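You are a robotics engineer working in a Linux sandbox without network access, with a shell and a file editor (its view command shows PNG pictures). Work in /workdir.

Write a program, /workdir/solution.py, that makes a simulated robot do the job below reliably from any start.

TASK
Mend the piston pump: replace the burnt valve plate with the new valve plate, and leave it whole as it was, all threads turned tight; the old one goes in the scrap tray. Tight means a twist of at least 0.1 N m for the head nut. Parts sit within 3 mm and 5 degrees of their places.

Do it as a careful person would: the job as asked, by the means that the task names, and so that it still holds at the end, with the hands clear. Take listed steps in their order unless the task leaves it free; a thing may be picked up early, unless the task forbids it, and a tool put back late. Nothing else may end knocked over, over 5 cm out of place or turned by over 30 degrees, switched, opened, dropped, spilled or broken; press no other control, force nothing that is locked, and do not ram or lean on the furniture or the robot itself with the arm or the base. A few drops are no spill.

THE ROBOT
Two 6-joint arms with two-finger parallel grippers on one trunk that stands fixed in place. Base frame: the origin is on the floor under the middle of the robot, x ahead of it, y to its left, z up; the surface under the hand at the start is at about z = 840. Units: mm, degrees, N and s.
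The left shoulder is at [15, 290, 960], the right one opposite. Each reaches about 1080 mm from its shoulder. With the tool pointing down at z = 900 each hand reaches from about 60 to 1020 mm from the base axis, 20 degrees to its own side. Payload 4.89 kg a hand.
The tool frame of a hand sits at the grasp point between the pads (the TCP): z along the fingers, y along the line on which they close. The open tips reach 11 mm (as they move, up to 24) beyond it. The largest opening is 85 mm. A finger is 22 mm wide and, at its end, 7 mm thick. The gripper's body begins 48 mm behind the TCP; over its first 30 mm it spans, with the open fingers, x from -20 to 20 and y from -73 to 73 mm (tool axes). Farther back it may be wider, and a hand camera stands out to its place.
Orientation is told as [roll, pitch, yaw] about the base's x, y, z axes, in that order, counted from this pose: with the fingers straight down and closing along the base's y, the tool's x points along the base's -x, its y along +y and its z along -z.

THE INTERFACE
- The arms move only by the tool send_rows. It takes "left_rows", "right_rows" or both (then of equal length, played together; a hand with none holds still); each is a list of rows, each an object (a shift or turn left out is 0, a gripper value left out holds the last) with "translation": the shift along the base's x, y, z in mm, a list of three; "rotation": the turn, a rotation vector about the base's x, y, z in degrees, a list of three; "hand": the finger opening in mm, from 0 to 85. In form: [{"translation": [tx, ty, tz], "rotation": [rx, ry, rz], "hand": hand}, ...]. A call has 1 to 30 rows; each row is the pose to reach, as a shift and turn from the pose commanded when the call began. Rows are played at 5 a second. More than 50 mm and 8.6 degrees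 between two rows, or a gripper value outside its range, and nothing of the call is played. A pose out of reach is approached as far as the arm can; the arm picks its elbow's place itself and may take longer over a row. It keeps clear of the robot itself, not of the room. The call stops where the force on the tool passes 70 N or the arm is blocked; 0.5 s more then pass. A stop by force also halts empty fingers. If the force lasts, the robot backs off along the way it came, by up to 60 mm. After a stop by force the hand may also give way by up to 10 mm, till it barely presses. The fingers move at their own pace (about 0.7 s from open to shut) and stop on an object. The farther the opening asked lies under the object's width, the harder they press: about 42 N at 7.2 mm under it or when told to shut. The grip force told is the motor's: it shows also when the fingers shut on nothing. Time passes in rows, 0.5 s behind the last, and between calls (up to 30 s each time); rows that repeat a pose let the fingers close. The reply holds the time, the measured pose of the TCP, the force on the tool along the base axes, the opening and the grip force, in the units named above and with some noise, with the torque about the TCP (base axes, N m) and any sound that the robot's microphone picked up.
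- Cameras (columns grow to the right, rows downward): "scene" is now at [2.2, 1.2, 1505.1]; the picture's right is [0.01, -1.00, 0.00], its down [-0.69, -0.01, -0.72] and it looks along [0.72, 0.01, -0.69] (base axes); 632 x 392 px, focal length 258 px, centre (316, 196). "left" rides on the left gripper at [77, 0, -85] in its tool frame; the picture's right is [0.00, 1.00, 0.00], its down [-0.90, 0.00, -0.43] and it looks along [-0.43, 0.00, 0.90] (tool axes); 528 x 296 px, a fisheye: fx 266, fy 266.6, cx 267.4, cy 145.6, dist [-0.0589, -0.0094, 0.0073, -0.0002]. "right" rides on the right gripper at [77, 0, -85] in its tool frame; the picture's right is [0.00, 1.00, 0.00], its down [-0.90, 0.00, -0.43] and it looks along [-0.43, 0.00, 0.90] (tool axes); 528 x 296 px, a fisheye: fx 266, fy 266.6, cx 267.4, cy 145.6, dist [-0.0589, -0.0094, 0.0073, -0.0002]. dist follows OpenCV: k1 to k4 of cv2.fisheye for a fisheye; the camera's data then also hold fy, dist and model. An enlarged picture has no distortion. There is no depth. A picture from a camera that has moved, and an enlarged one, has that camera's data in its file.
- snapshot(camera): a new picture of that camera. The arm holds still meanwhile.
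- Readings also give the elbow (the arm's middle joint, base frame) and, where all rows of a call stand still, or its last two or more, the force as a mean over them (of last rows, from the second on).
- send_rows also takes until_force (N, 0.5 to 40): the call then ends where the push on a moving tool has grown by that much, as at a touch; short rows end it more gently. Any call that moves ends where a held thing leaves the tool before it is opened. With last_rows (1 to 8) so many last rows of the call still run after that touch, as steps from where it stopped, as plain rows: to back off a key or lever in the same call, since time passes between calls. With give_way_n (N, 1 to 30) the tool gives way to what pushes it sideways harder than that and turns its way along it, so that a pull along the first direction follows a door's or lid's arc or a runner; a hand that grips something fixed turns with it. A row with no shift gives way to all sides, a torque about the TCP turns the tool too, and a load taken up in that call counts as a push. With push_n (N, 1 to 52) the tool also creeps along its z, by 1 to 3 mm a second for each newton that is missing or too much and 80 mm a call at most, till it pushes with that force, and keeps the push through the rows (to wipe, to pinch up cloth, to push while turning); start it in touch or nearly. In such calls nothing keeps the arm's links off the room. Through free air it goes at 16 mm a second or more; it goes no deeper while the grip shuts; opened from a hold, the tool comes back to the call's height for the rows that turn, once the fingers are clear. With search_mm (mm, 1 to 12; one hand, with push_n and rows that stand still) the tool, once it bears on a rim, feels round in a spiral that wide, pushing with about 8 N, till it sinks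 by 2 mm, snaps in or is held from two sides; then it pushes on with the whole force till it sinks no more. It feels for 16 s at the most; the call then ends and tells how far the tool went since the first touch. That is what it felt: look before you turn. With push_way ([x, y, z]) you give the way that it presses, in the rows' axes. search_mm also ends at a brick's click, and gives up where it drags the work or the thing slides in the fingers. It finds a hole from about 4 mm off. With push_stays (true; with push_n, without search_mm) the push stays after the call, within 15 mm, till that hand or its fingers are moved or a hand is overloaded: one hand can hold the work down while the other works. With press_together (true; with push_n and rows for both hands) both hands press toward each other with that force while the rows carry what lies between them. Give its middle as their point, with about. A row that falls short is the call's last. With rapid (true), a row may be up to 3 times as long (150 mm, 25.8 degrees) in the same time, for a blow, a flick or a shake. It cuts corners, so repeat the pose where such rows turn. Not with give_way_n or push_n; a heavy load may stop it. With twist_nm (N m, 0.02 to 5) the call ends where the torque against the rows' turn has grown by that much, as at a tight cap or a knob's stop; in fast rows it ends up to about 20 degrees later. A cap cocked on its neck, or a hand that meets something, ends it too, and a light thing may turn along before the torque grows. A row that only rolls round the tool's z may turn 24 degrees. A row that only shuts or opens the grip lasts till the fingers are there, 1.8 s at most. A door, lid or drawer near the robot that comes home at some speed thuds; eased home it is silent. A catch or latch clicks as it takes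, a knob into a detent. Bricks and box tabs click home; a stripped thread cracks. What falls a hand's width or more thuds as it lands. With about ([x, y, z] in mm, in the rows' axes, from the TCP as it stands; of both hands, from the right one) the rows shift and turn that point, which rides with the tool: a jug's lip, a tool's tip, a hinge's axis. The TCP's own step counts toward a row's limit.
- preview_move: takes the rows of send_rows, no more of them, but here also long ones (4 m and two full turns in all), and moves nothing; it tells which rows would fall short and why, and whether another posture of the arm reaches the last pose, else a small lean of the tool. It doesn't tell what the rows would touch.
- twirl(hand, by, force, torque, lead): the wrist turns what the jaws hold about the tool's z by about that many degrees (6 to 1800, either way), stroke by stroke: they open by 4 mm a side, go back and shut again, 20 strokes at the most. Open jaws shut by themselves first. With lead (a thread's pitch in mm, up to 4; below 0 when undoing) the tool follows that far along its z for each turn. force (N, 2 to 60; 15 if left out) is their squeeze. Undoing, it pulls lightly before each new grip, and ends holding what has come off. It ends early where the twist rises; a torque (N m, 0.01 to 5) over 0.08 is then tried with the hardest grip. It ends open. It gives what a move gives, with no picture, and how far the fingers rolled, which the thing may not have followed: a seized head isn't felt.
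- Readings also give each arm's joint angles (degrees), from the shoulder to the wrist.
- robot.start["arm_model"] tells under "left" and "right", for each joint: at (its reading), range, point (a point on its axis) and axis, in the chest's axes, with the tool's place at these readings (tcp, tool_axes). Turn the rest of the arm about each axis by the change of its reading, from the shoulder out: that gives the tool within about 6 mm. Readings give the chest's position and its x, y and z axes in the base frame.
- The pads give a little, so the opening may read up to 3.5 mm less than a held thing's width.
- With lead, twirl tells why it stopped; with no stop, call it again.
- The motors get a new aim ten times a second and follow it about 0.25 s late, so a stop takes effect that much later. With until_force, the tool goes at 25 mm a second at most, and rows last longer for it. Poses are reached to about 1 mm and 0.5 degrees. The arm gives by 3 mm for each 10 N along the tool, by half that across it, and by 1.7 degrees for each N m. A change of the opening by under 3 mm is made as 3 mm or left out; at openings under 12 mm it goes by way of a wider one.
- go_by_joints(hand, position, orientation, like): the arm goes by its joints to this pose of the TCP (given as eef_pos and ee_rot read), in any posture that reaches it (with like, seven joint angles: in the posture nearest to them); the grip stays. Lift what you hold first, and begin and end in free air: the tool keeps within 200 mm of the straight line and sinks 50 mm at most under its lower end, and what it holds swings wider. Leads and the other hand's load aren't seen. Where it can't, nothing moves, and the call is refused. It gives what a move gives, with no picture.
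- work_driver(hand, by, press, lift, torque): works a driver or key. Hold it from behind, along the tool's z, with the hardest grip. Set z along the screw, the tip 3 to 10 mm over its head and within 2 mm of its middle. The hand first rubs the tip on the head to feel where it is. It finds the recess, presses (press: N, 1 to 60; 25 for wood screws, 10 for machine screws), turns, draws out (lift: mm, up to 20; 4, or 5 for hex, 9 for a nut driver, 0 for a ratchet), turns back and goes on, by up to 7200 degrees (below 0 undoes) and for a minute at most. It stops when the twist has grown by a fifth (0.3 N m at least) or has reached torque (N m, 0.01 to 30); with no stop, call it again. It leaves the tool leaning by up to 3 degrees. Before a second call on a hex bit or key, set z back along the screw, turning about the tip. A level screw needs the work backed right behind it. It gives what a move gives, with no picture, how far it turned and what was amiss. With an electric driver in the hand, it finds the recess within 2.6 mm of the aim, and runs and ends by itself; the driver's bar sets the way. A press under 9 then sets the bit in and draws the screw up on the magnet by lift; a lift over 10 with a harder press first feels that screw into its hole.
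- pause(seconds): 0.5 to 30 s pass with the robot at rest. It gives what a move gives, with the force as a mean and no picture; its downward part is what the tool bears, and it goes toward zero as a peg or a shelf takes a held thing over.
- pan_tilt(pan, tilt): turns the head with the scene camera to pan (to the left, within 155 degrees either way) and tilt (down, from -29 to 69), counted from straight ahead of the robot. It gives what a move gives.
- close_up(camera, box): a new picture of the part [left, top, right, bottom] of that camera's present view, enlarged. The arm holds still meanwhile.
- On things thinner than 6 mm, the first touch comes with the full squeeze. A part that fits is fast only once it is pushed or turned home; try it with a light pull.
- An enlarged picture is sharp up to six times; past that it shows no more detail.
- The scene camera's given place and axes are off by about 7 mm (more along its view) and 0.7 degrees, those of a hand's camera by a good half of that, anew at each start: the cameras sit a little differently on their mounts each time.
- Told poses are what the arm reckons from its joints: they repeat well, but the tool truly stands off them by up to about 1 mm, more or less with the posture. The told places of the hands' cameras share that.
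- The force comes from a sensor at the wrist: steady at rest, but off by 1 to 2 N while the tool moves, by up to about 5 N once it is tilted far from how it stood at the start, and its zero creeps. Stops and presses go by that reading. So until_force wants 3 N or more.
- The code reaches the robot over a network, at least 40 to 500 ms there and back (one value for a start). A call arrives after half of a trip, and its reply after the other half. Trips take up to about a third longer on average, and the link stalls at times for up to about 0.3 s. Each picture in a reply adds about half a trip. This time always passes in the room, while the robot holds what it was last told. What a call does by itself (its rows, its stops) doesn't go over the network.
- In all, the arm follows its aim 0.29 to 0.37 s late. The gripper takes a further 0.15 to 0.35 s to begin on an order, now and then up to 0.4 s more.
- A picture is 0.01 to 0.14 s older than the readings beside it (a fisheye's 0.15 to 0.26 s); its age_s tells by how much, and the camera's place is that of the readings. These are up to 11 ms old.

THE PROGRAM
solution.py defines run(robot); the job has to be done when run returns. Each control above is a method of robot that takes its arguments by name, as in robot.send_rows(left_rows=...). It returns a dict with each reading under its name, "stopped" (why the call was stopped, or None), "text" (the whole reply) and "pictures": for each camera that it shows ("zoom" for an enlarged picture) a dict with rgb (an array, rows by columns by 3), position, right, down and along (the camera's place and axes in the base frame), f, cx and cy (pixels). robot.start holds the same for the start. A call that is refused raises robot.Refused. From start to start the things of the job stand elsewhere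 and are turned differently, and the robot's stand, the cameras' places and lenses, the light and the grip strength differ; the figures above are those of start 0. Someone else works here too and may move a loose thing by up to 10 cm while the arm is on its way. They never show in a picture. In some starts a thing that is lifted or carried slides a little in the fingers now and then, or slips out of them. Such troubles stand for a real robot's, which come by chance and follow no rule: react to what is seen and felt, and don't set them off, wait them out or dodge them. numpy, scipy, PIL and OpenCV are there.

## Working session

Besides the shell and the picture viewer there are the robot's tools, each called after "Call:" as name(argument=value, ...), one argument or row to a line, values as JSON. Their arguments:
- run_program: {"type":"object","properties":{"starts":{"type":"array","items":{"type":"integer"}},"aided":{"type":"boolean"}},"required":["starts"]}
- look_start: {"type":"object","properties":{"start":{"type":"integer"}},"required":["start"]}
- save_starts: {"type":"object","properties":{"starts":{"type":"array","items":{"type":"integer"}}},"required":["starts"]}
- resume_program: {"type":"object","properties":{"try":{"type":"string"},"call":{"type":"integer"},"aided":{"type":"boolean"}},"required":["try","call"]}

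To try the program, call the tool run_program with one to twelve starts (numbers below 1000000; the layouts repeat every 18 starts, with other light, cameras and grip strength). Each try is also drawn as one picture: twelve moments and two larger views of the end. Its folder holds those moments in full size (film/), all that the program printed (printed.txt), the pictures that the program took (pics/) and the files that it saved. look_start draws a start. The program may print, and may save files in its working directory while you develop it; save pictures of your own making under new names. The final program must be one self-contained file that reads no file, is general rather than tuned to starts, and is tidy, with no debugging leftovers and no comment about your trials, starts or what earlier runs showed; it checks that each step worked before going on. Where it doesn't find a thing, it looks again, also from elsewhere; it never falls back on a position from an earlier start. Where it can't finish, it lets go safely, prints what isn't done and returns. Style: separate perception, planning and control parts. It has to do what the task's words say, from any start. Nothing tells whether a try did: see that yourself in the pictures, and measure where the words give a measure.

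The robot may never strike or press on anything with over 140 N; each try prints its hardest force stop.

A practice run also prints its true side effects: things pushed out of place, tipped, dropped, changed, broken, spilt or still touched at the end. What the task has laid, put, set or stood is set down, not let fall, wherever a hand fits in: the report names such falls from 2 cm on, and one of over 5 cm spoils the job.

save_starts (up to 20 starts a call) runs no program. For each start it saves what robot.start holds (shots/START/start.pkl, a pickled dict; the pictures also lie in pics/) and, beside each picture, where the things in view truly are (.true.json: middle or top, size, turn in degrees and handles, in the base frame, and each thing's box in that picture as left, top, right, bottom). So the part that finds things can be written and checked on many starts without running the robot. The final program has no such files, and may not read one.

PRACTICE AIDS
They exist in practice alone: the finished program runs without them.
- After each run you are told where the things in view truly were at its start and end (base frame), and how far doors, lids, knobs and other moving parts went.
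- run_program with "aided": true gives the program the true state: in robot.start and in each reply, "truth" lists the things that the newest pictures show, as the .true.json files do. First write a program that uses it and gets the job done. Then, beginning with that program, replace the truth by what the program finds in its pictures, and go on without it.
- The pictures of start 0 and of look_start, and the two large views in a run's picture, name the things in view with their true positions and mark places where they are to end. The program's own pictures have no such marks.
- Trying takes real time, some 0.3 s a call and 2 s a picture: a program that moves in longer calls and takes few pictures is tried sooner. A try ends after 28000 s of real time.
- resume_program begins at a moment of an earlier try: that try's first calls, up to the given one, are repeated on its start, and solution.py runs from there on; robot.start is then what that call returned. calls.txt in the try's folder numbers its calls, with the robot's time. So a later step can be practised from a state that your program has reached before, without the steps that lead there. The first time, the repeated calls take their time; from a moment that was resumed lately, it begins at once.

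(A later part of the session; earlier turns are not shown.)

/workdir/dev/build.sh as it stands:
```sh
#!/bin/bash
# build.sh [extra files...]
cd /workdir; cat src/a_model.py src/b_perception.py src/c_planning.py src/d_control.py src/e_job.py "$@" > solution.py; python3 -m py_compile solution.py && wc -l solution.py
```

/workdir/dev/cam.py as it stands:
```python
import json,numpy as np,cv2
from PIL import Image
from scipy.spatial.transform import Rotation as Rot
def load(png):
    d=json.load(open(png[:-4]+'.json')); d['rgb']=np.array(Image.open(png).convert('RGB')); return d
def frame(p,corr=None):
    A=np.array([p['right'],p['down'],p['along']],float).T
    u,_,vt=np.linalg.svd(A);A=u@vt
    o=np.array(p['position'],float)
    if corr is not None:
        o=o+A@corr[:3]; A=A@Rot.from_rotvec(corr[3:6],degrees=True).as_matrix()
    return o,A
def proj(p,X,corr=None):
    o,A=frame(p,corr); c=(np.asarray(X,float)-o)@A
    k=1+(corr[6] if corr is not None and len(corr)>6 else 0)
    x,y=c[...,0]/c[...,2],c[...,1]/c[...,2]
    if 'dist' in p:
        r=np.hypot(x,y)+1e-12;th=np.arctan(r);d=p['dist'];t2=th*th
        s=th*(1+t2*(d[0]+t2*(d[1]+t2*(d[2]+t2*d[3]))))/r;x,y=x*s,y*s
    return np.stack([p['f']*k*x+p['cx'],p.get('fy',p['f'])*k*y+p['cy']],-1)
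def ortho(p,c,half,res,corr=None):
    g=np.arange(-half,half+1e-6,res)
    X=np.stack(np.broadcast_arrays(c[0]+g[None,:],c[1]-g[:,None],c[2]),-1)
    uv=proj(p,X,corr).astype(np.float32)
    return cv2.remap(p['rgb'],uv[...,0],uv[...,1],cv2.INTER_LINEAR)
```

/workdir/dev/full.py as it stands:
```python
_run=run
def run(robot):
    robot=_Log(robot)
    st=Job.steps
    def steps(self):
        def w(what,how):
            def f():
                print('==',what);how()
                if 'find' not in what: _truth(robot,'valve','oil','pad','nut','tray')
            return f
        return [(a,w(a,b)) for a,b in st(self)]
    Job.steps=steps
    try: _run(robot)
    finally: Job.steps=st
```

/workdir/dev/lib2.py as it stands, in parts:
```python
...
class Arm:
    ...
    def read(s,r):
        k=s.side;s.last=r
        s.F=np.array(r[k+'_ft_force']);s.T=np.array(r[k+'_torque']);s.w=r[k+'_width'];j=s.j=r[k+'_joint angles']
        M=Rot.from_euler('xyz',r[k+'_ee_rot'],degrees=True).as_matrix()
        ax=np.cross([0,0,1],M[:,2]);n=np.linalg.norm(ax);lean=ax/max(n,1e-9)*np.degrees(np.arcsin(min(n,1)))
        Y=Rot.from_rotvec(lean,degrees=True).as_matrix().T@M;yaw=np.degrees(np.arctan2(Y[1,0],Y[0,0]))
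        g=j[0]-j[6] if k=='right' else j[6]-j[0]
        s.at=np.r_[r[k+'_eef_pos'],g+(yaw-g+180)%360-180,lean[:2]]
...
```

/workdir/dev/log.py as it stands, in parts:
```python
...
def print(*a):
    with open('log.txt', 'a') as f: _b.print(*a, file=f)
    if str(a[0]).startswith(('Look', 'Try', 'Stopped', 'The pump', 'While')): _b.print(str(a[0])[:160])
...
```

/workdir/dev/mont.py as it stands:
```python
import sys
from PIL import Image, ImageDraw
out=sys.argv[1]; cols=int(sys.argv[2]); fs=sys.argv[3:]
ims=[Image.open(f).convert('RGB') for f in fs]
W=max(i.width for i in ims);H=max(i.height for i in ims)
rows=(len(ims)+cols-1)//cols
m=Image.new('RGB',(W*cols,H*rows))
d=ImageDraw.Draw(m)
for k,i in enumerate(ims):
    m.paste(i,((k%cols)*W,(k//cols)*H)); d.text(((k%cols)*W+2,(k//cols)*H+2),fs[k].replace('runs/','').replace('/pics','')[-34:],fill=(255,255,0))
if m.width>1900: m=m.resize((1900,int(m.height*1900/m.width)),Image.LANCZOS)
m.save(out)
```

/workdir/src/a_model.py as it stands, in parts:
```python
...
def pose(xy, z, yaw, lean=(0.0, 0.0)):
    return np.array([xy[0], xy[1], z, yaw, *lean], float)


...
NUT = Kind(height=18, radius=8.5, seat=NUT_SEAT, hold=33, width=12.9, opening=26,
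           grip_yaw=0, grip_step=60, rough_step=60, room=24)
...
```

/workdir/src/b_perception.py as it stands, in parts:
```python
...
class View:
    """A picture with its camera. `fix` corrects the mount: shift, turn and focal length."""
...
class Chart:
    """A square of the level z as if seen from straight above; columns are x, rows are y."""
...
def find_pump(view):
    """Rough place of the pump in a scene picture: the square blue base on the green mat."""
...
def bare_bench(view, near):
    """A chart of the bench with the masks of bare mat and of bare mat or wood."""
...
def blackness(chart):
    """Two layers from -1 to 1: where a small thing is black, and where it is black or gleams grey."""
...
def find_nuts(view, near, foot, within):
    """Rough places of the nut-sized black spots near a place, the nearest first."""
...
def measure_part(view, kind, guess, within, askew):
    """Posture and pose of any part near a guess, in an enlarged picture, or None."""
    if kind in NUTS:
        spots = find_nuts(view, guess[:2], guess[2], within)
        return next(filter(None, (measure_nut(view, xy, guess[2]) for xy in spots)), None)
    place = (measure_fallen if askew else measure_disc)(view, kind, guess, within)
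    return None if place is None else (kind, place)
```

Call:
run_program(
  starts=[180,181,182,183,184,185,186,188,190,193],
)

```text
start 180: the program ran to its end; ended at 1332 s after 539 calls; force stops 0; side effects: none; picture: runs/044_start180/film.png
truly, at the start (base frame, mm): valve plate middle [935.0, -65.0, 857.0], turned -164.0 degrees; pad head middle [725.0, -100.0, 1000.0], turned 180.0 degrees; head nut middle [697.0, -134.0, 1015.0], turned 180.0 degrees; head nut middle [753.0, -134.0, 1015.0], turned 180.0 degrees; head nut middle [759.0, -72.0, 1015.0], turned 180.0 degrees; head nut middle [691.0, -72.0, 1015.0], turned 180.0 degrees; burnt valve plate middle [725.0, -100.0, 983.0], turned 180.0 degrees; scrap top [542.0, -25.0, 846.0], turned 180.0 degrees; vice jaw middle [260.0, -90.0, 910.0], slid to 0.0 (shut 0.0, open 80.0)
truly, at the end (base frame, mm): valve plate middle [725.0, -100.0, 983.0], turned 180.0 degrees; pad head middle [725.0, -100.0, 1000.0], turned 179.0 degrees; head nut middle [697.0, -134.0, 1015.0], turned 92.0 degrees; head nut middle [753.0, -134.0, 1015.0], turned 94.0 degrees; head nut middle [510.0, -125.0, 851.0], turned -105.0 degrees; head nut middle [691.0, -72.0, 1015.0], turned 100.0 degrees; burnt valve plate middle [542.0, -23.0, 861.0], turned -165.0 degrees; scrap top [542.0, -22.0, 846.0], turned 180.0 degrees
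truly, parts that move: vice jaw slides from 0 (shut) to 80 (open) mm: 0 at the start, 0 to 0 on the way, 0 at the end; spare ring pliers grip turns from 0 (shut) to 9 (open) degrees: -0 at the start, -0 to -0 on the way, -0 at the end; vice screw bar turns from 0 (shut) to 200 (open) degrees: 0 at the start, 0 to 0 on the way, 0 at the end; left carton flap turns from 0 (shut) to 190 (open) degrees: 100 at the start, 100 to 100 on the way, 100 at the end
A head nut is tight at 0.16 N m.
A head nut is tight at 0.18 N m.
A head nut is tight at 0.18 N m.
Trying again: the head nut could not be picked up.
Trying again: the head nut could not be picked up.
Trying again: the head nut could not be picked up.
Stopped: the head nut could not be picked up. Not done: screw on the head nut; inspect the work.

start 181: the program ran to its end; ended at 1092 s after 375 calls; force stops 0; side effects: none; picture: runs/044_start181/film.png
truly, at the start (base frame, mm): valve plate middle [892.0, 67.0, 857.0], turned 78.0 degrees; pad head middle [725.0, 0.0, 1000.0], turned 180.0 degrees; head nut middle [697.0, -34.0, 1015.0], turned 180.0 degrees; head nut middle [753.0, -34.0, 1015.0], turned 180.0 degrees; head nut middle [759.0, 28.0, 1015.0], turned 180.0 degrees; head nut middle [691.0, 28.0, 1015.0], turned 180.0 degrees; burnt valve plate middle [725.0, 0.0, 983.0], turned 180.0 degrees; scrap top [542.0, 75.0, 846.0], turned 180.0 degrees; scrap tray middle [542.0, 75.0, 856.0], turned 180.0 degrees; vice jaw middle [260.0, 10.0, 910.0], slid to 0.0 (shut 0.0, open 80.0); vice screw bar middle [185.0, 10.0, 886.0], turned to 0.0 degrees (shut 0.0, open 200.0)
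truly, at the end (base frame, mm): valve plate middle [726.0, 0.0, 983.0], turned 180.0 degrees; pad head middle [725.0, 0.0, 1000.0], turned 179.0 degrees; head nut middle [697.0, -34.0, 1015.0], turned 111.0 degrees; head nut middle [753.0, -34.0, 1015.0], turned 57.0 degrees; head nut middle [759.0, 28.0, 1015.0], turned 60.0 degrees; head nut middle [691.0, 28.0, 1015.0], turned 121.0 degrees; burnt valve plate middle [544.0, 80.0, 861.0], turned 158.0 degrees; scrap top [542.0, 75.0, 846.0], turned 180.0 degrees; left carton flap middle [613.0, -775.0, 1081.0], turned to 100.0 degrees (shut 0.0, open 190.0)
truly, parts that move: vice jaw slides from 0 (shut) to 80 (open) mm: 0 at the start, 0 to 0 on the way, 0 at the end; vice screw bar turns from 0 (shut) to 200 (open) degrees: 0 at the start, 0 to 0 on the way, 0 at the end; left carton flap turns from 0 (shut) to 190 (open) degrees: 100 at the start, 100 to 100 on the way, 100 at the end; spare ring pliers grip turns from 0 (shut) to 9 (open) degrees: -0 at the start, -0 to -0 on the way, -0 at the end
A head nut is tight at 0.14 N m.
A head nut is tight at 0.17 N m.
A head nut is tight at 0.17 N m.
A head nut is tight at 0.18 N m.
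The pump is mended.

start 182: the program ran to its end; ended at 1162 s after 370 calls; force stops 0; side effects: none; picture: runs/044_start182/film.png
truly, at the start (base frame, mm): valve plate middle [896.0, -17.0, 857.0], turned 178.0 degrees; pad head middle [725.0, 0.0, 1000.0], turned 180.0 degrees; head nut middle [697.0, -34.0, 1015.0], turned -180.0 degrees; head nut middle [753.0, -34.0, 1015.0], turned -180.0 degrees; head nut middle [759.0, 28.0, 1015.0], turned -180.0 degrees; head nut middle [691.0, 28.0, 1015.0], turned -180.0 degrees; burnt valve plate middle [725.0, 0.0, 983.0], turned -180.0 degrees; scrap top [542.0, 75.0, 846.0], turned 180.0 degrees; scrap tray middle [542.0, 75.0, 856.0], turned 180.0 degrees; vice jaw middle [260.0, 10.0, 910.0], slid to 0.0 (shut 0.0, open 80.0)
truly, at the end (base frame, mm): valve plate middle [725.0, 0.0, 983.0], turned -180.0 degrees; pad head middle [724.0, 0.0, 1000.0], turned 180.0 degrees; head nut middle [697.0, -34.0, 1015.0], turned 108.0 degrees; head nut middle [753.0, -34.0, 1015.0], turned 115.0 degrees; head nut middle [759.0, 28.0, 1015.0], turned 60.0 degrees; head nut middle [691.0, 28.0, 1015.0], turned 121.0 degrees; burnt valve plate middle [542.0, 77.0, 861.0], turned 157.0 degrees; scrap top [542.0, 76.0, 846.0], turned 180.0 degrees; left carton flap middle [613.0, -775.0, 1081.0], turned to 100.0 degrees (shut 0.0, open 190.0)
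truly, parts that move: vice jaw slides from 0 (shut) to 80 (open) mm: 0 at the start, 0 to 0 on the way, 0 at the end; left carton flap turns from 0 (shut) to 190 (open) degrees: 100 at the start, 100 to 100 on the way, 100 at the end; spare ring pliers grip turns from 0 (shut) to 9 (open) degrees: -0 at the start, -0 to -0 on the way, -0 at the end; vice screw bar turns from 0 (shut) to 200 (open) degrees: 0 at the start, 0 to 0 on the way, 0 at the end
A head nut is tight at 0.18 N m.
A head nut is tight at 0.16 N m.
A head nut is tight at 0.17 N m.
A head nut is tight at 0.15 N m.
The pump is mended.

start 183: the program ran to its end; ended at 1167 s after 383 calls; force stops 0; side effects: none; picture: runs/044_start183/film.png
truly, at the start (base frame, mm): valve plate middle [941.0, -49.0, 857.0], turned 92.0 degrees; pad head middle [725.0, -100.0, 1000.0], turned 180.0 degrees; head nut middle [697.0, -134.0, 1015.0], turned 180.0 degrees; head nut middle [753.0, -134.0, 1015.0], turned 180.0 degrees; head nut middle [759.0, -72.0, 1015.0], turned 180.0 degrees; head nut middle [691.0, -72.0, 1015.0], turned 180.0 degrees; burnt valve plate middle [725.0, -100.0, 983.0], turned 180.0 degrees; scrap top [542.0, -25.0, 846.0], turned 180.0 degrees; vice jaw middle [260.0, -90.0, 910.0], slid to 0.0 (shut 0.0, open 80.0)
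truly, at the end (base frame, mm): valve plate middle [725.0, -101.0, 983.0], turned 180.0 degrees; pad head middle [725.0, -100.0, 1000.0], turned 179.0 degrees; head nut middle [697.0, -134.0, 1015.0], turned -149.0 degrees; head nut middle [753.0, -134.0, 1015.0], turned 35.0 degrees; head nut middle [759.0, -72.0, 1015.0], turned 36.0 degrees; head nut middle [691.0, -72.0, 1015.0], turned 40.0 degrees; burnt valve plate middle [545.0, -27.0, 861.0], turned -165.0 degrees; scrap top [542.0, -25.0, 846.0], turned 180.0 degrees
truly, parts that move: vice jaw slides from 0 (shut) to 80 (open) mm: 0 at the start, 0 to 0 on the way, 0 at the end; spare ring pliers grip turns from 0 (shut) to 9 (open) degrees: -0 at the start, -0 to -0 on the way, -0 at the end; vice screw bar turns from 0 (shut) to 200 (open) degrees: 0 at the start, 0 to 0 on the way, 0 at the end
A head nut is tight at 0.17 N m.
A head nut is tight at 0.16 N m.
Looking for the head nut: stopped in row 8 (right hand): the held thing left the tool; the commanded pose is now the measured one.
A head nut is tight at 0.16 N m.
A head nut is tight at 0.18 N m.
The pump is mended.

start 184: the program ran to its end; ended at 1123 s after 351 calls; force stops 0; side effects: none; picture: runs/044_start184/film.png
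truly, at the start (base frame, mm): valve plate middle [908.0, -38.0, 857.0], turned 76.0 degrees; pad head middle [725.0, -100.0, 1000.0], turned 180.0 degrees; head nut middle [697.0, -134.0, 1015.0], turned 180.0 degrees; head nut middle [753.0, -134.0, 1015.0], turned 180.0 degrees; head nut middle [759.0, -72.0, 1015.0], turned 180.0 degrees; head nut middle [691.0, -72.0, 1015.0], turned 180.0 degrees; burnt valve plate middle [725.0, -100.0, 983.0], turned 180.0 degrees; scrap top [542.0, -25.0, 846.0], turned 180.0 degrees; vice jaw middle [260.0, -90.0, 910.0], slid to 0.0 (shut 0.0, open 80.0); scrap tray middle [542.0, -25.0, 856.0], turned 180.0 degrees
truly, at the end (base frame, mm): valve plate middle [725.0, -100.0, 983.0], turned 180.0 degrees; pad head middle [725.0, -100.0, 1000.0], turned 180.0 degrees; head nut middle [697.0, -134.0, 1015.0], turned 91.0 degrees; head nut middle [753.0, -134.0, 1015.0], turned 31.0 degrees; head nut middle [759.0, -72.0, 1015.0], turned 91.0 degrees; head nut middle [691.0, -72.0, 1015.0], turned 102.0 degrees; burnt valve plate middle [538.0, -27.0, 861.0], turned -165.0 degrees; scrap top [542.0, -25.0, 846.0], turned 180.0 degrees
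truly, parts that move: vice jaw slides from 0 (shut) to 80 (open) mm: 0 at the start, 0 to 0 on the way, 0 at the end; spare ring pliers grip turns from 0 (shut) to 9 (open) degrees: -0 at the start, -0 to -0 on the way, -0 at the end; vice screw bar turns from 0 (shut) to 200 (open) degrees: 0 at the start, 0 to 0 on the way, 0 at the end
A head nut is tight at 0.18 N m.
A head nut is tight at 0.16 N m.
A head nut is tight at 0.18 N m.
A head nut is tight at 0.20 N m.
The pump is mended.

start 185: the program ran to its end; ended at 1182 s after 352 calls; force stops 0; side effects: none; picture: runs/044_start185/film.png
truly, at the start (base frame, mm): valve plate middle [903.0, -63.0, 857.0], turned -22.0 degrees; pad head middle [725.0, -100.0, 1000.0], turned 180.0 degrees; head nut middle [697.0, -134.0, 1015.0], turned -180.0 degrees; head nut middle [753.0, -134.0, 1015.0], turned -180.0 degrees; head nut middle [759.0, -72.0, 1015.0], turned -180.0 degrees; head nut middle [691.0, -72.0, 1015.0], turned -180.0 degrees; burnt valve plate middle [725.0, -100.0, 983.0], turned -180.0 degrees; scrap top [542.0, -25.0, 846.0], turned 180.0 degrees; scrap tray middle [542.0, -25.0, 856.0], turned 180.0 degrees; vice jaw middle [260.0, -90.0, 910.0], slid to 0.0 (shut 0.0, open 80.0)
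truly, at the end (base frame, mm): valve plate middle [725.0, -100.0, 983.0], turned 180.0 degrees; pad head middle [725.0, -99.0, 1000.0], turned 180.0 degrees; head nut middle [697.0, -134.0, 1015.0], turned 90.0 degrees; head nut middle [753.0, -134.0, 1015.0], turned 33.0 degrees; head nut middle [759.0, -72.0, 1015.0], turned 97.0 degrees; head nut middle [691.0, -72.0, 1015.0], turned 40.0 degrees; burnt valve plate middle [543.0, -25.0, 861.0], turned -165.0 degrees; scrap top [542.0, -25.0, 846.0], turned -180.0 degrees
truly, parts that move: vice jaw slides from 0 (shut) to 80 (open) mm: 0 at the start, 0 to 0 on the way, 0 at the end; spare ring pliers grip turns from 0 (shut) to 9 (open) degrees: -0 at the start, -0 to -0 on the way, -0 at the end; vice screw bar turns from 0 (shut) to 200 (open) degrees: 0 at the start, 0 to 0 on the way, 0 at the end
A head nut is tight at 0.18 N m.
A head nut is tight at 0.16 N m.
A head nut is tight at 0.18 N m.
A head nut is tight at 0.17 N m.
The pump is mended.

start 186: the program ran to its end; ended at 1173 s after 357 calls; force stops 0; side effects: none; picture: runs/044_start186/film.png
truly, at the start (base frame, mm): valve plate middle [911.0, -34.0, 857.0], turned -131.0 degrees; pad head middle [725.0, -100.0, 1000.0], turned 180.0 degrees; head nut middle [697.0, -134.0, 1015.0], turned 180.0 degrees; head nut middle [753.0, -134.0, 1015.0], turned 180.0 degrees; head nut middle [759.0, -72.0, 1015.0], turned 180.0 degrees; head nut middle [691.0, -72.0, 1015.0], turned 180.0 degrees; burnt valve plate middle [725.0, -100.0, 983.0], turned 180.0 degrees; scrap top [542.0, -25.0, 846.0], turned 180.0 degrees; vice jaw middle [260.0, -90.0, 910.0], slid to 0.0 (shut 0.0, open 80.0); piston pump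 leaflet middle [726.0, -353.0, 947.0], turned 179.0 degrees; scrap tray middle [542.0, -25.0, 856.0], turned 180.0 degrees; vice screw bar middle [185.0, -90.0, 886.0], turned to 0.0 degrees (shut 0.0, open 200.0)
truly, at the end (base frame, mm): valve plate middle [725.0, -100.0, 983.0], turned -180.0 degrees; pad head middle [725.0, -99.0, 1000.0], turned -180.0 degrees; head nut middle [697.0, -134.0, 1015.0], turned 28.0 degrees; head nut middle [753.0, -134.0, 1015.0], turned 92.0 degrees; head nut middle [759.0, -72.0, 1015.0], turned 94.0 degrees; head nut middle [691.0, -72.0, 1015.0], turned 38.0 degrees; burnt valve plate middle [542.0, -25.0, 861.0], turned -165.0 degrees; scrap top [542.0, -25.0, 846.0], turned 180.0 degrees
truly, parts that move: vice jaw slides from 0 (shut) to 80 (open) mm: 0 at the start, 0 to 0 on the way, 0 at the end; vice screw bar turns from 0 (shut) to 200 (open) degrees: 0 at the start, 0 to 0 on the way, 0 at the end; spare ring pliers grip turns from 0 (shut) to 9 (open) degrees: -0 at the start, -0 to -0 on the way, -0 at the end; left carton flap turns from 0 (shut) to 190 (open) degrees: 100 at the start, 100 to 100 on the way, 100 at the end
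A head nut is tight at 0.17 N m.
A head nut is tight at 0.16 N m.
A head nut is tight at 0.19 N m.
A head nut is tight at 0.19 N m.
The pump is mended.

start 188: the program ran to its end; ended at 1089 s after 340 calls; force stops 1, the hardest at 70 N; side effects: none; picture: runs/044_start188/film.png
truly, at the start (base frame, mm): valve plate middle [787.0, 34.0, 857.0], turned -3.0 degrees; pad head middle [775.0, -100.0, 1000.0], turned 180.0 degrees; head nut middle [747.0, -134.0, 1015.0], turned 180.0 degrees; head nut middle [803.0, -134.0, 1015.0], turned 180.0 degrees; head nut middle [809.0, -72.0, 1015.0], turned 180.0 degrees; head nut middle [741.0, -72.0, 1015.0], turned 180.0 degrees; burnt valve plate middle [775.0, -100.0, 983.0], turned 180.0 degrees; scrap top [592.0, -25.0, 846.0], turned 180.0 degrees; vice jaw middle [310.0, -90.0, 910.0], slid to 0.0 (shut 0.0, open 80.0); piston pump leaflet middle [764.0, -351.0, 947.0], turned -170.0 degrees
truly, at the end (base frame, mm): valve plate middle [775.0, -100.0, 983.0], turned 180.0 degrees; pad head middle [775.0, -99.0, 1000.0], turned 180.0 degrees; head nut middle [747.0, -134.0, 1015.0], turned 27.0 degrees; head nut middle [803.0, -134.0, 1015.0], turned 34.0 degrees; head nut middle [809.0, -72.0, 1015.0], turned -25.0 degrees; head nut middle [741.0, -72.0, 1015.0], turned 80.0 degrees; burnt valve plate middle [588.0, -24.0, 861.0], turned -166.0 degrees; scrap top [592.0, -25.0, 846.0], turned 180.0 degrees
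truly, parts that move: vice jaw slides from 0 (shut) to 80 (open) mm: 0 at the start, 0 to 0 on the way, 0 at the end; spare ring pliers grip turns from 0 (shut) to 9 (open) degrees: -0 at the start, -0 to -0 on the way, -0 at the end; vice screw bar turns from 0 (shut) to 200 (open) degrees: 0 at the start, 0 to 0 on the way, 0 at the end; left carton flap turns from 0 (shut) to 190 (open) degrees: 100 at the start, 100 to 100 on the way, 100 at the end
A head nut is tight at 0.14 N m.
A head nut is tight at 0.25 N m.
A head nut is tight at 0.14 N m.
A head nut is tight at 0.18 N m.
The pump is mended.

start 190: the program ran to its end; ended at 1027 s after 351 calls; force stops 0; side effects: none; picture: runs/044_start190/film.png
truly, at the start (base frame, mm): valve plate middle [885.0, 11.0, 857.0], turned -58.0 degrees; pad head middle [725.0, 0.0, 1000.0], turned 180.0 degrees; head nut middle [697.0, -34.0, 1015.0], turned 180.0 degrees; head nut middle [753.0, -34.0, 1015.0], turned 180.0 degrees; burnt valve plate middle [725.0, 0.0, 983.0], turned 180.0 degrees; scrap top [542.0, 75.0, 846.0], turned 180.0 degrees; vice jaw middle [260.0, 10.0, 910.0], slid to 0.0 (shut 0.0, open 80.0)
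truly, at the end (base frame, mm): valve plate middle [725.0, -1.0, 983.0], turned 180.0 degrees; pad head middle [724.0, -1.0, 1000.0], turned 180.0 degrees; head nut middle [697.0, -34.0, 1015.0], turned 110.0 degrees; head nut middle [753.0, -34.0, 1015.0], turned 56.0 degrees; head nut middle [759.0, 28.0, 1015.0], turned 61.0 degrees; head nut middle [691.0, 28.0, 1015.0], turned 119.0 degrees; burnt valve plate middle [542.0, 80.0, 861.0], turned 158.0 degrees; scrap top [542.0, 75.0, 846.0], turned 180.0 degrees; left carton flap middle [613.0, -775.0, 1081.0], turned to 100.0 degrees (shut 0.0, open 190.0)
truly, parts that move: vice jaw slides from 0 (shut) to 80 (open) mm: 0 at the start, 0 to 0 on the way, 0 at the end; left carton flap turns from 0 (shut) to 190 (open) degrees: 100 at the start, 100 to 100 on the way, 100 at the end; spare ring pliers grip turns from 0 (shut) to 9 (open) degrees: -0 at the start, -0 to -0 on the way, -0 at the end; vice screw bar turns from 0 (shut) to 200 (open) degrees: 0 at the start, 0 to 0 on the way, 0 at the end
A head nut is tight at 0.17 N m.
A head nut is tight at 0.17 N m.
A head nut is tight at 0.16 N m.
A head nut is tight at 0.15 N m.
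The pump is mended.

start 193: the program ran to its end; ended at 1093 s after 376 calls; force stops 0; side effects: none; picture: runs/044_start193/film.png
truly, at the start (base frame, mm): valve plate middle [989.0, 526.0, 857.0], turned -106.0 degrees; pad head middle [795.0, 230.0, 1000.0], turned -135.0 degrees; head nut middle [799.0, 186.0, 1015.0], turned -135.0 degrees; head nut middle [839.0, 226.0, 1015.0], turned -135.0 degrees; head nut middle [799.0, 274.0, 1015.0], turned -135.0 degrees; head nut middle [752.0, 226.0, 1015.0], turned -135.0 degrees; burnt valve plate middle [795.0, 230.0, 983.0], turned -135.0 degrees; scrap top [613.0, 153.0, 846.0], turned -135.0 degrees; vice jaw middle [459.0, -92.0, 910.0], slid to 0.0 (shut 0.0, open 80.0); vice screw bar middle [406.0, -145.0, 886.0], turned to 0.0 degrees (shut 0.0, open 200.0); scrap tray middle [613.0, 153.0, 856.0], turned -135.0 degrees
truly, at the end (base frame, mm): valve plate middle [795.0, 229.0, 983.0], turned -135.0 degrees; pad head middle [795.0, 230.0, 1000.0], turned -135.0 degrees; head nut middle [799.0, 186.0, 1015.0], turned 71.0 degrees; head nut middle [839.0, 226.0, 1015.0], turned -44.0 degrees; head nut middle [799.0, 274.0, 1015.0], turned 78.0 degrees; head nut middle [752.0, 226.0, 1015.0], turned 75.0 degrees; burnt valve plate middle [611.0, 152.0, 861.0], turned 175.0 degrees; scrap top [613.0, 153.0, 846.0], turned -135.0 degrees
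truly, parts that move: vice jaw slides from 0 (shut) to 80 (open) mm: 0 at the start, 0 to 0 on the way, 0 at the end; vice screw bar turns from 0 (shut) to 200 (open) degrees: 0 at the start, 0 to 0 on the way, 0 at the end; spare ring pliers grip turns from 0 (shut) to 9 (open) degrees: -0 at the start, -0 to -0 on the way, -0 at the end
Looking for the head nut: stopped in row 9 (left hand): the held thing left the tool; the commanded pose is now the measured one.
A head nut is tight at 0.18 N m.
A head nut is tight at 0.17 N m.
A head nut is tight at 0.15 N m.
A head nut is tight at 0.16 N m.
The pump is mended.
```

```bash
cd /workdir; cp solution.py dev/solution_v1.py; ls runs/044_start180/pics | grep png | tr '\n' ' '; f=$(ls runs/044_start180/pics/*.png | tail -4); python3 dev/mont.py pics/a.png 2 $f
```

```text
000_left.png 000_right.png 000_scene.png 004_scene.png 007_zoom.png 009_zoom.png 012_zoom.png 014_zoom.png 016_zoom.png 019_zoom.png 021_zoom.png 029_right.png 030_zoom.png 036_zoom.png 155_right.png 167_right.png 169_right.png 170_zoom.png 174_zoom.png 189_zoom.png 197_zoom.png 200_right.png 201_zoom.png 204_zoom.png 216_zoom.png 228_zoom.png 240_zoom.png 284_zoom.png 328_zoom.png 370_zoom.png 373_right.png 374_zoom.png 377_zoom.png 380_right.png 381_zoom.png 384_zoom.png 387_right.png 388_zoom.png 392_zoom.png 395_right.png 396_zoom.png 399_zoom.png 402_right.png 403_zoom.png 406_zoom.png 409_right.png 410_zoom.png 413_zoom.png 416_right.png 417_zoom.png 420_zoom.png 423_right.png 424_zoom.png 427_zoom.png 430_right.png 431_zoom.png 435_zoom.png 438_right.png 439_zoom.png 442_zoom.png 445_right.png 446_zoom.png 449_zoom.png 452_right.png 453_zoom.png 456_zoom.png 459_right.png 460_zoom.png 463_zoom.png 466_right.png 467_zoom.png 470_zoom.png 473_right.png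 474_zoom.png 477_zoom.png 481_right.png 482_zoom.png 485_zoom.png 488_right.png 489_zoom.png 492_zoom.png 495_right.png 496_zoom.png 499_zoom.png 502_right.png 503_zoom.png 506_zoom.png 509_right.png 510_zoom.png 513_zoom.png 516_right.png 517_zoom.png 520_zoom.png 523_right.png 524_zoom.png 527_zoom.png 531_right.png 532_zoom.png 535_zoom.png 538_right.png 539_zoom.png 542_zoom.png 545_right.png 546_zoom.png 549_zoom.png 552_right.png 553_zoom.png 556_zoom.png 559_right.png 560_zoom.png 563_zoom.png 566_right.png 567_zoom.png 570_zoom.png 573_right.png 574_zoom.png 577_zoom.png 581_right.png 582_zoom.png 585_zoom.png 588_right.png 589_zoom.png 592_zoom.png 595_right.png 596_zoom.png 
```

View /workdir/pics/a.png

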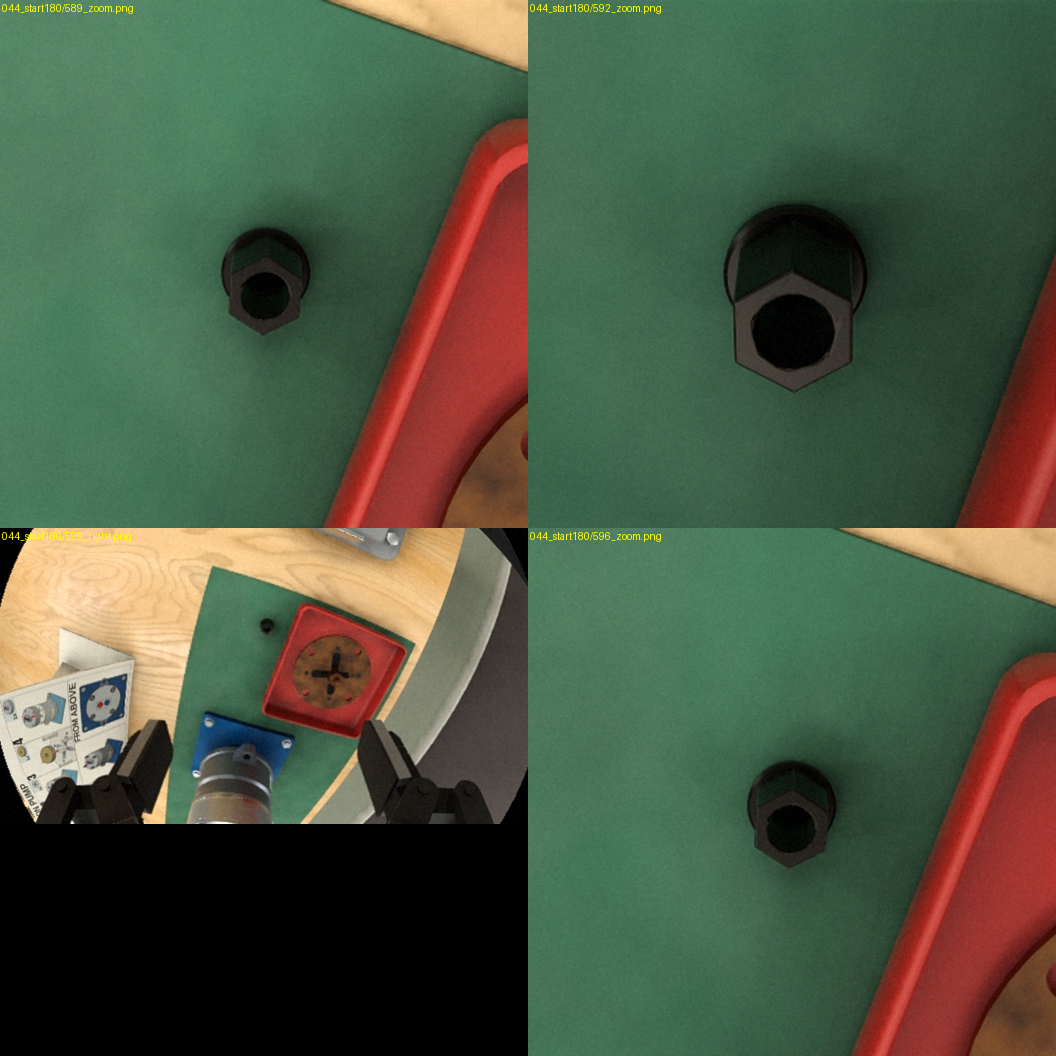

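```bash
cd /workdir; cat dev/t11.py | head -30; cat > dev/t16.py <<'E'
import sys,glob,pickle,json,time;sys.path.insert(0,'dev')
from cam import load
from PIL import Image
exec(''.join(open(f'src/{n}.py').read() for n in ('a_model','b_perception','c_planning')))
rows=[]
for f in ('370','592','596'):
    v=View(load(f'runs/044_start180/pics/{f}_zoom.png'))
    sp=find_nuts(v,np.array([510,-125.]),842,14);r=measure_part(v,NUT,pose((510,-125),842,0),14,False)
    print(f,sp,r and (r[0].tipped,r[1]))
    c=Chart(v,sp[0] if sp else (510,-125),26,851,0.2);b=blackness(c)
    c1=Chart(v,(510,-125),44,851,1.0);b1=blackness(c1)
    g=lambda x: cv2.resize(np.dstack([(x+1)*127]*3),(261,261),interpolation=0)
    rows.append(np.hstack([c.rgb,g(b[0]),g(b[1]),g(b1[0]),g(b1[1])]))
    print(c.rgb[130,60:200:8].astype(int).tolist())
v=View(load('runs/044_start180/pics/004_scene.png'));seen=find_pump(v);ch,mat,bare=bare_bench(v,seen)
r=np.hstack([ch.rgb,np.dstack([mat*255]*3),np.dstack([bare*255]*3)])[::-1]
rows.append(cv2.resize(r.astype(np.uint8),(1305,435)))
Image.fromarray(np.vstack(rows).astype(np.uint8)).save('pics/a.png')
E
python3 dev/t16.py
```

```text
import sys;sys.path.insert(0,'/workdir/dev')
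from t10 import *
from PIL import Image
fix=fixof('/workdir/runs/027_start3');rows=[[],[],[]]
for run,n,c,z in [('034',n,(687,-145),852.6) for n in (67,73,81,84,97)]+[('033',182,(847,-47),842.6),('033',187,(847,-47),842.6),('033',189,(625,-229),840.6)]:
    v=View(load('/workdir/runs/%s_start3/pics/%03d_zoom.png'%(run,n)),fix)
    ch=Chart(v,c,26,z+9,0.2);b=blackness(ch)
    rows[0].append(np.clip(ch.rgb*3,0,255).astype(np.uint8))
    for i in (0,1): rows[i+1].append(np.dstack([(b[i]*127+128).astype(np.uint8)]*3))
    print(n,(lambda r:r and (r[0].tipped,r[1]))(measure_nut(v,c,z)))
Image.fromarray(np.vstack([np.hstack(r) for r in rows])).resize((1600,600)).save('/tmp/m.png')
370 [array([ 507.3515625 , -124.50390625])] None
[[52, 86, 61], [44, 76, 53], [35, 58, 43], [11, 11, 6], [3, 1, 3], [10, 14, 8], [8, 15, 9], [10, 17, 11], [21, 17, 12], [59, 52, 50], [1, 2, 1], [0, 3, 2], [3, 3, 1], [2, 5, 2], [2, 3, 3], [5, 7, 5], [75, 69, 63], [38, 52, 39]]
592 [array([ 507.00429185, -124.69957082])] None
[[45, 76, 56], [41, 71, 49], [41, 67, 49], [7, 16, 9], [1, 0, 0], [3, 7, 4], [8, 13, 6], [7, 16, 10], [10, 17, 11], [56, 53, 46], [1, 0, 0], [0, 3, 1], [0, 1, 0], [1, 3, 1], [0, 2, 1], [1, 3, 3], [6, 5, 4], [68, 63, 57]]
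596 [array([ 507.27306273, -123.88929889])] (0.0, array([ 507.95235598, -123.65909087,  842.        ,   74.28336591,
          0.        ,    0.        ]))
[[50, 80, 59], [41, 71, 52], [43, 65, 48], [11, 9, 5], [7, 10, 8], [10, 17, 10], [16, 21, 14], [35, 32, 27], [1, 2, 1], [0, 2, 1], [0, 0, 0], [2, 5, 2], [5, 9, 2], [7, 9, 6], [38, 35, 30], [40, 57, 42], [55, 86, 63], [57, 89, 66]]
```

View /workdir/pics/a.png

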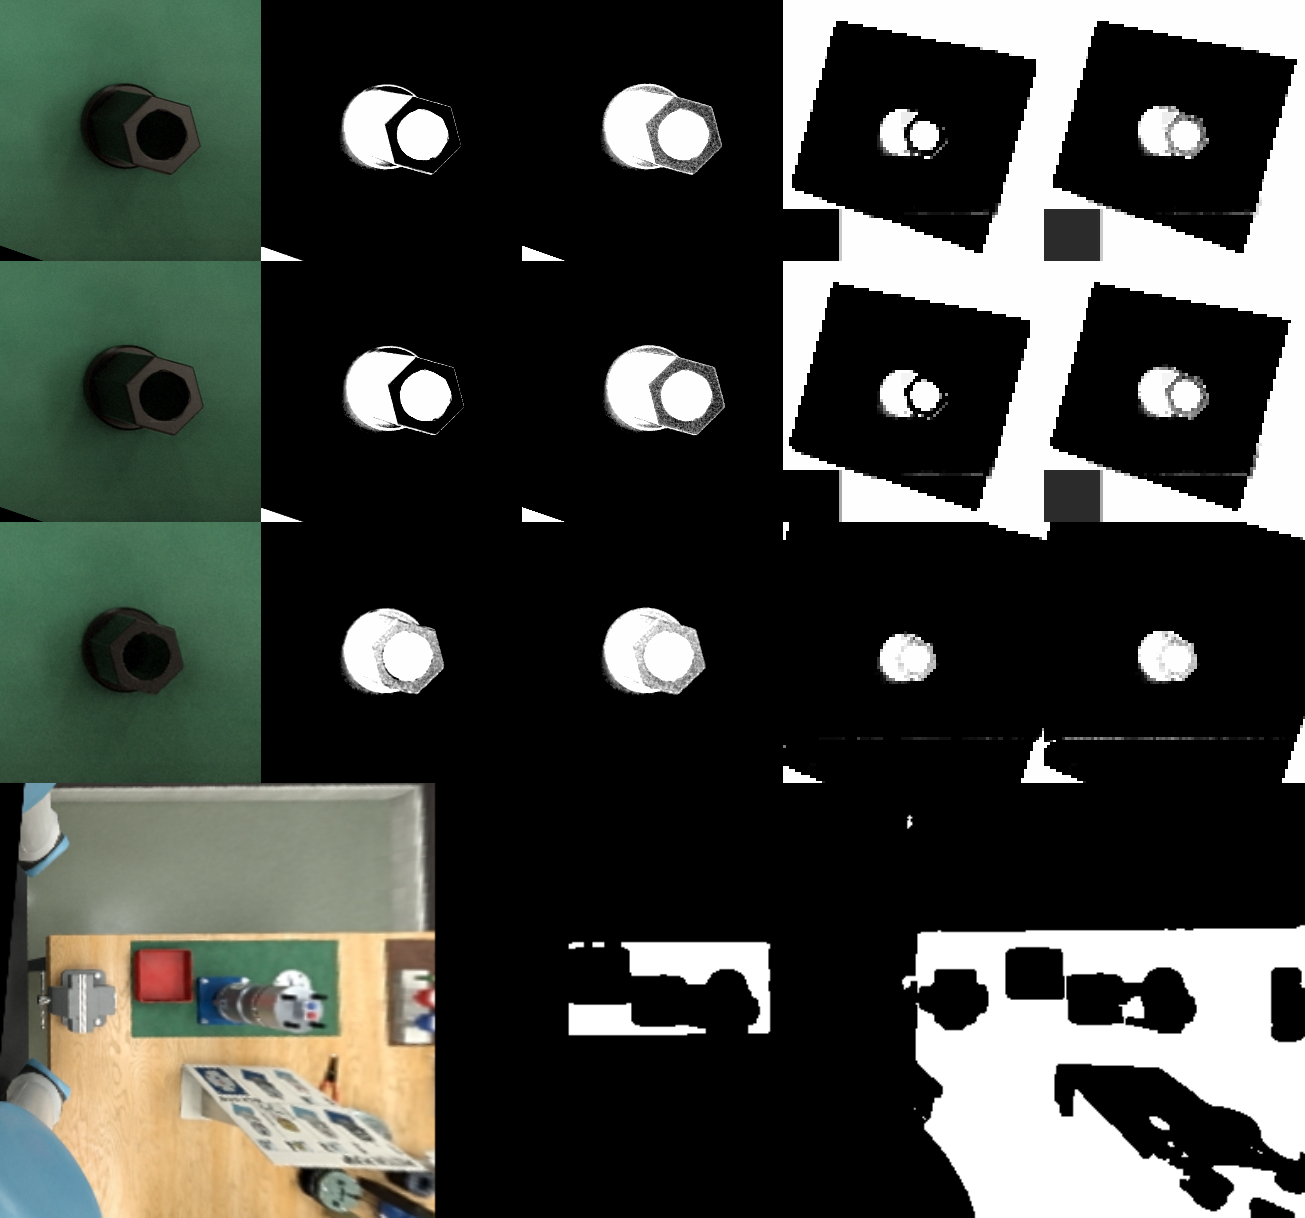

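```bash
cd /workdir; grep -v "send_rows$\|close_up$\|snapshot$" runs/044_start188/calls.txt | head; ls runs/044_start188/pics | grep png | tr '\n' ' '; dev/build.sh dev/log.py dev/full.py
```

```text
000_left.png 000_right.png 000_scene.png 004_scene.png 006_zoom.png 009_zoom.png 012_zoom.png 014_zoom.png 016_zoom.png 019_zoom.png 021_zoom.png 029_right.png 030_zoom.png 035_zoom.png 157_right.png 169_right.png 171_right.png 172_zoom.png 176_zoom.png 190_zoom.png 202_zoom.png 214_zoom.png 226_zoom.png 266_zoom.png 308_zoom.png 347_zoom.png 386_right.png 388_right.png 389_zoom.png 391_zoom.png 1583 solution.py
```

Call:
run_program(
  starts=[188,182],
  aided=true,
)

```text
start 188: the program ran to its end; ended at 1151 s after 385 calls; force stops 0; side effects: none; picture: runs/045_start188/film.png
truly, at the start (base frame, mm): valve plate middle [787.0, 34.0, 857.0], turned -3.0 degrees; pad head middle [775.0, -100.0, 1000.0], turned 180.0 degrees; head nut middle [747.0, -134.0, 1015.0], turned 180.0 degrees; head nut middle [803.0, -134.0, 1015.0], turned 180.0 degrees; head nut middle [809.0, -72.0, 1015.0], turned 180.0 degrees; head nut middle [741.0, -72.0, 1015.0], turned 180.0 degrees; burnt valve plate middle [775.0, -100.0, 983.0], turned 180.0 degrees; scrap top [592.0, -25.0, 846.0], turned 180.0 degrees; vice jaw middle [310.0, -90.0, 910.0], slid to 0.0 (shut 0.0, open 80.0); piston pump leaflet middle [764.0, -351.0, 947.0], turned -170.0 degrees
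truly, at the end (base frame, mm): valve plate middle [774.0, -100.0, 983.0], turned 180.0 degrees; pad head middle [775.0, -99.0, 1000.0], turned 180.0 degrees; head nut middle [747.0, -134.0, 1015.0], turned 87.0 degrees; head nut middle [803.0, -134.0, 1015.0], turned 28.0 degrees; head nut middle [809.0, -72.0, 1015.0], turned 91.0 degrees; head nut middle [741.0, -72.0, 1015.0], turned 39.0 degrees; burnt valve plate middle [591.0, -24.0, 861.0], turned -166.0 degrees; scrap top [592.0, -25.0, 846.0], turned 180.0 degrees
truly, parts that move: vice jaw slides from 0 (shut) to 80 (open) mm: 0 at the start, 0 to 0 on the way, 0 at the end; spare ring pliers grip turns from 0 (shut) to 9 (open) degrees: -0 at the start, -0 to -0 on the way, -0 at the end; vice screw bar turns from 0 (shut) to 200 (open) degrees: 0 at the start, 0 to 0 on the way, 0 at the end
Looking for the new valve plate: stopped in row 4 (right hand): the held thing left the tool; the commanded pose is now the measured one.
Looking for the head nut: stopped in row 5 (right hand): the held thing left the tool; the commanded pose is now the measured one.
The pump is mended.

start 182: the program ran to its end; ended at 1175 s after 375 calls; force stops 0; side effects: none; picture: runs/045_start182/film.png
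truly, at the start (base frame, mm): valve plate middle [896.0, -17.0, 857.0], turned 178.0 degrees; pad head middle [725.0, 0.0, 1000.0], turned 180.0 degrees; head nut middle [697.0, -34.0, 1015.0], turned -180.0 degrees; head nut middle [753.0, -34.0, 1015.0], turned -180.0 degrees; head nut middle [759.0, 28.0, 1015.0], turned -180.0 degrees; head nut middle [691.0, 28.0, 1015.0], turned -180.0 degrees; burnt valve plate middle [725.0, 0.0, 983.0], turned -180.0 degrees; scrap top [542.0, 75.0, 846.0], turned 180.0 degrees; scrap tray middle [542.0, 75.0, 856.0], turned 180.0 degrees; vice jaw middle [260.0, 10.0, 910.0], slid to 0.0 (shut 0.0, open 80.0)
truly, at the end (base frame, mm): valve plate middle [725.0, 0.0, 983.0], turned -180.0 degrees; pad head middle [725.0, -1.0, 1000.0], turned 180.0 degrees; head nut middle [697.0, -34.0, 1015.0], turned 110.0 degrees; head nut middle [753.0, -34.0, 1015.0], turned 119.0 degrees; head nut middle [759.0, 28.0, 1015.0], turned 60.0 degrees; head nut middle [691.0, 28.0, 1015.0], turned 121.0 degrees; burnt valve plate middle [542.0, 77.0, 861.0], turned 158.0 degrees; scrap top [542.0, 76.0, 846.0], turned 180.0 degrees; left carton flap middle [613.0, -775.0, 1081.0], turned to 100.0 degrees (shut 0.0, open 190.0)
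truly, parts that move: vice jaw slides from 0 (shut) to 80 (open) mm: 0 at the start, 0 to 0 on the way, 0 at the end; left carton flap turns from 0 (shut) to 190 (open) degrees: 100 at the start, 100 to 100 on the way, 100 at the end; spare ring pliers grip turns from 0 (shut) to 9 (open) degrees: -0 at the start, -0 to -0 on the way, -0 at the end; vice screw bar turns from 0 (shut) to 200 (open) degrees: 0 at the start, 0 to 0 on the way, 0 at the end
The pump is mended.
```

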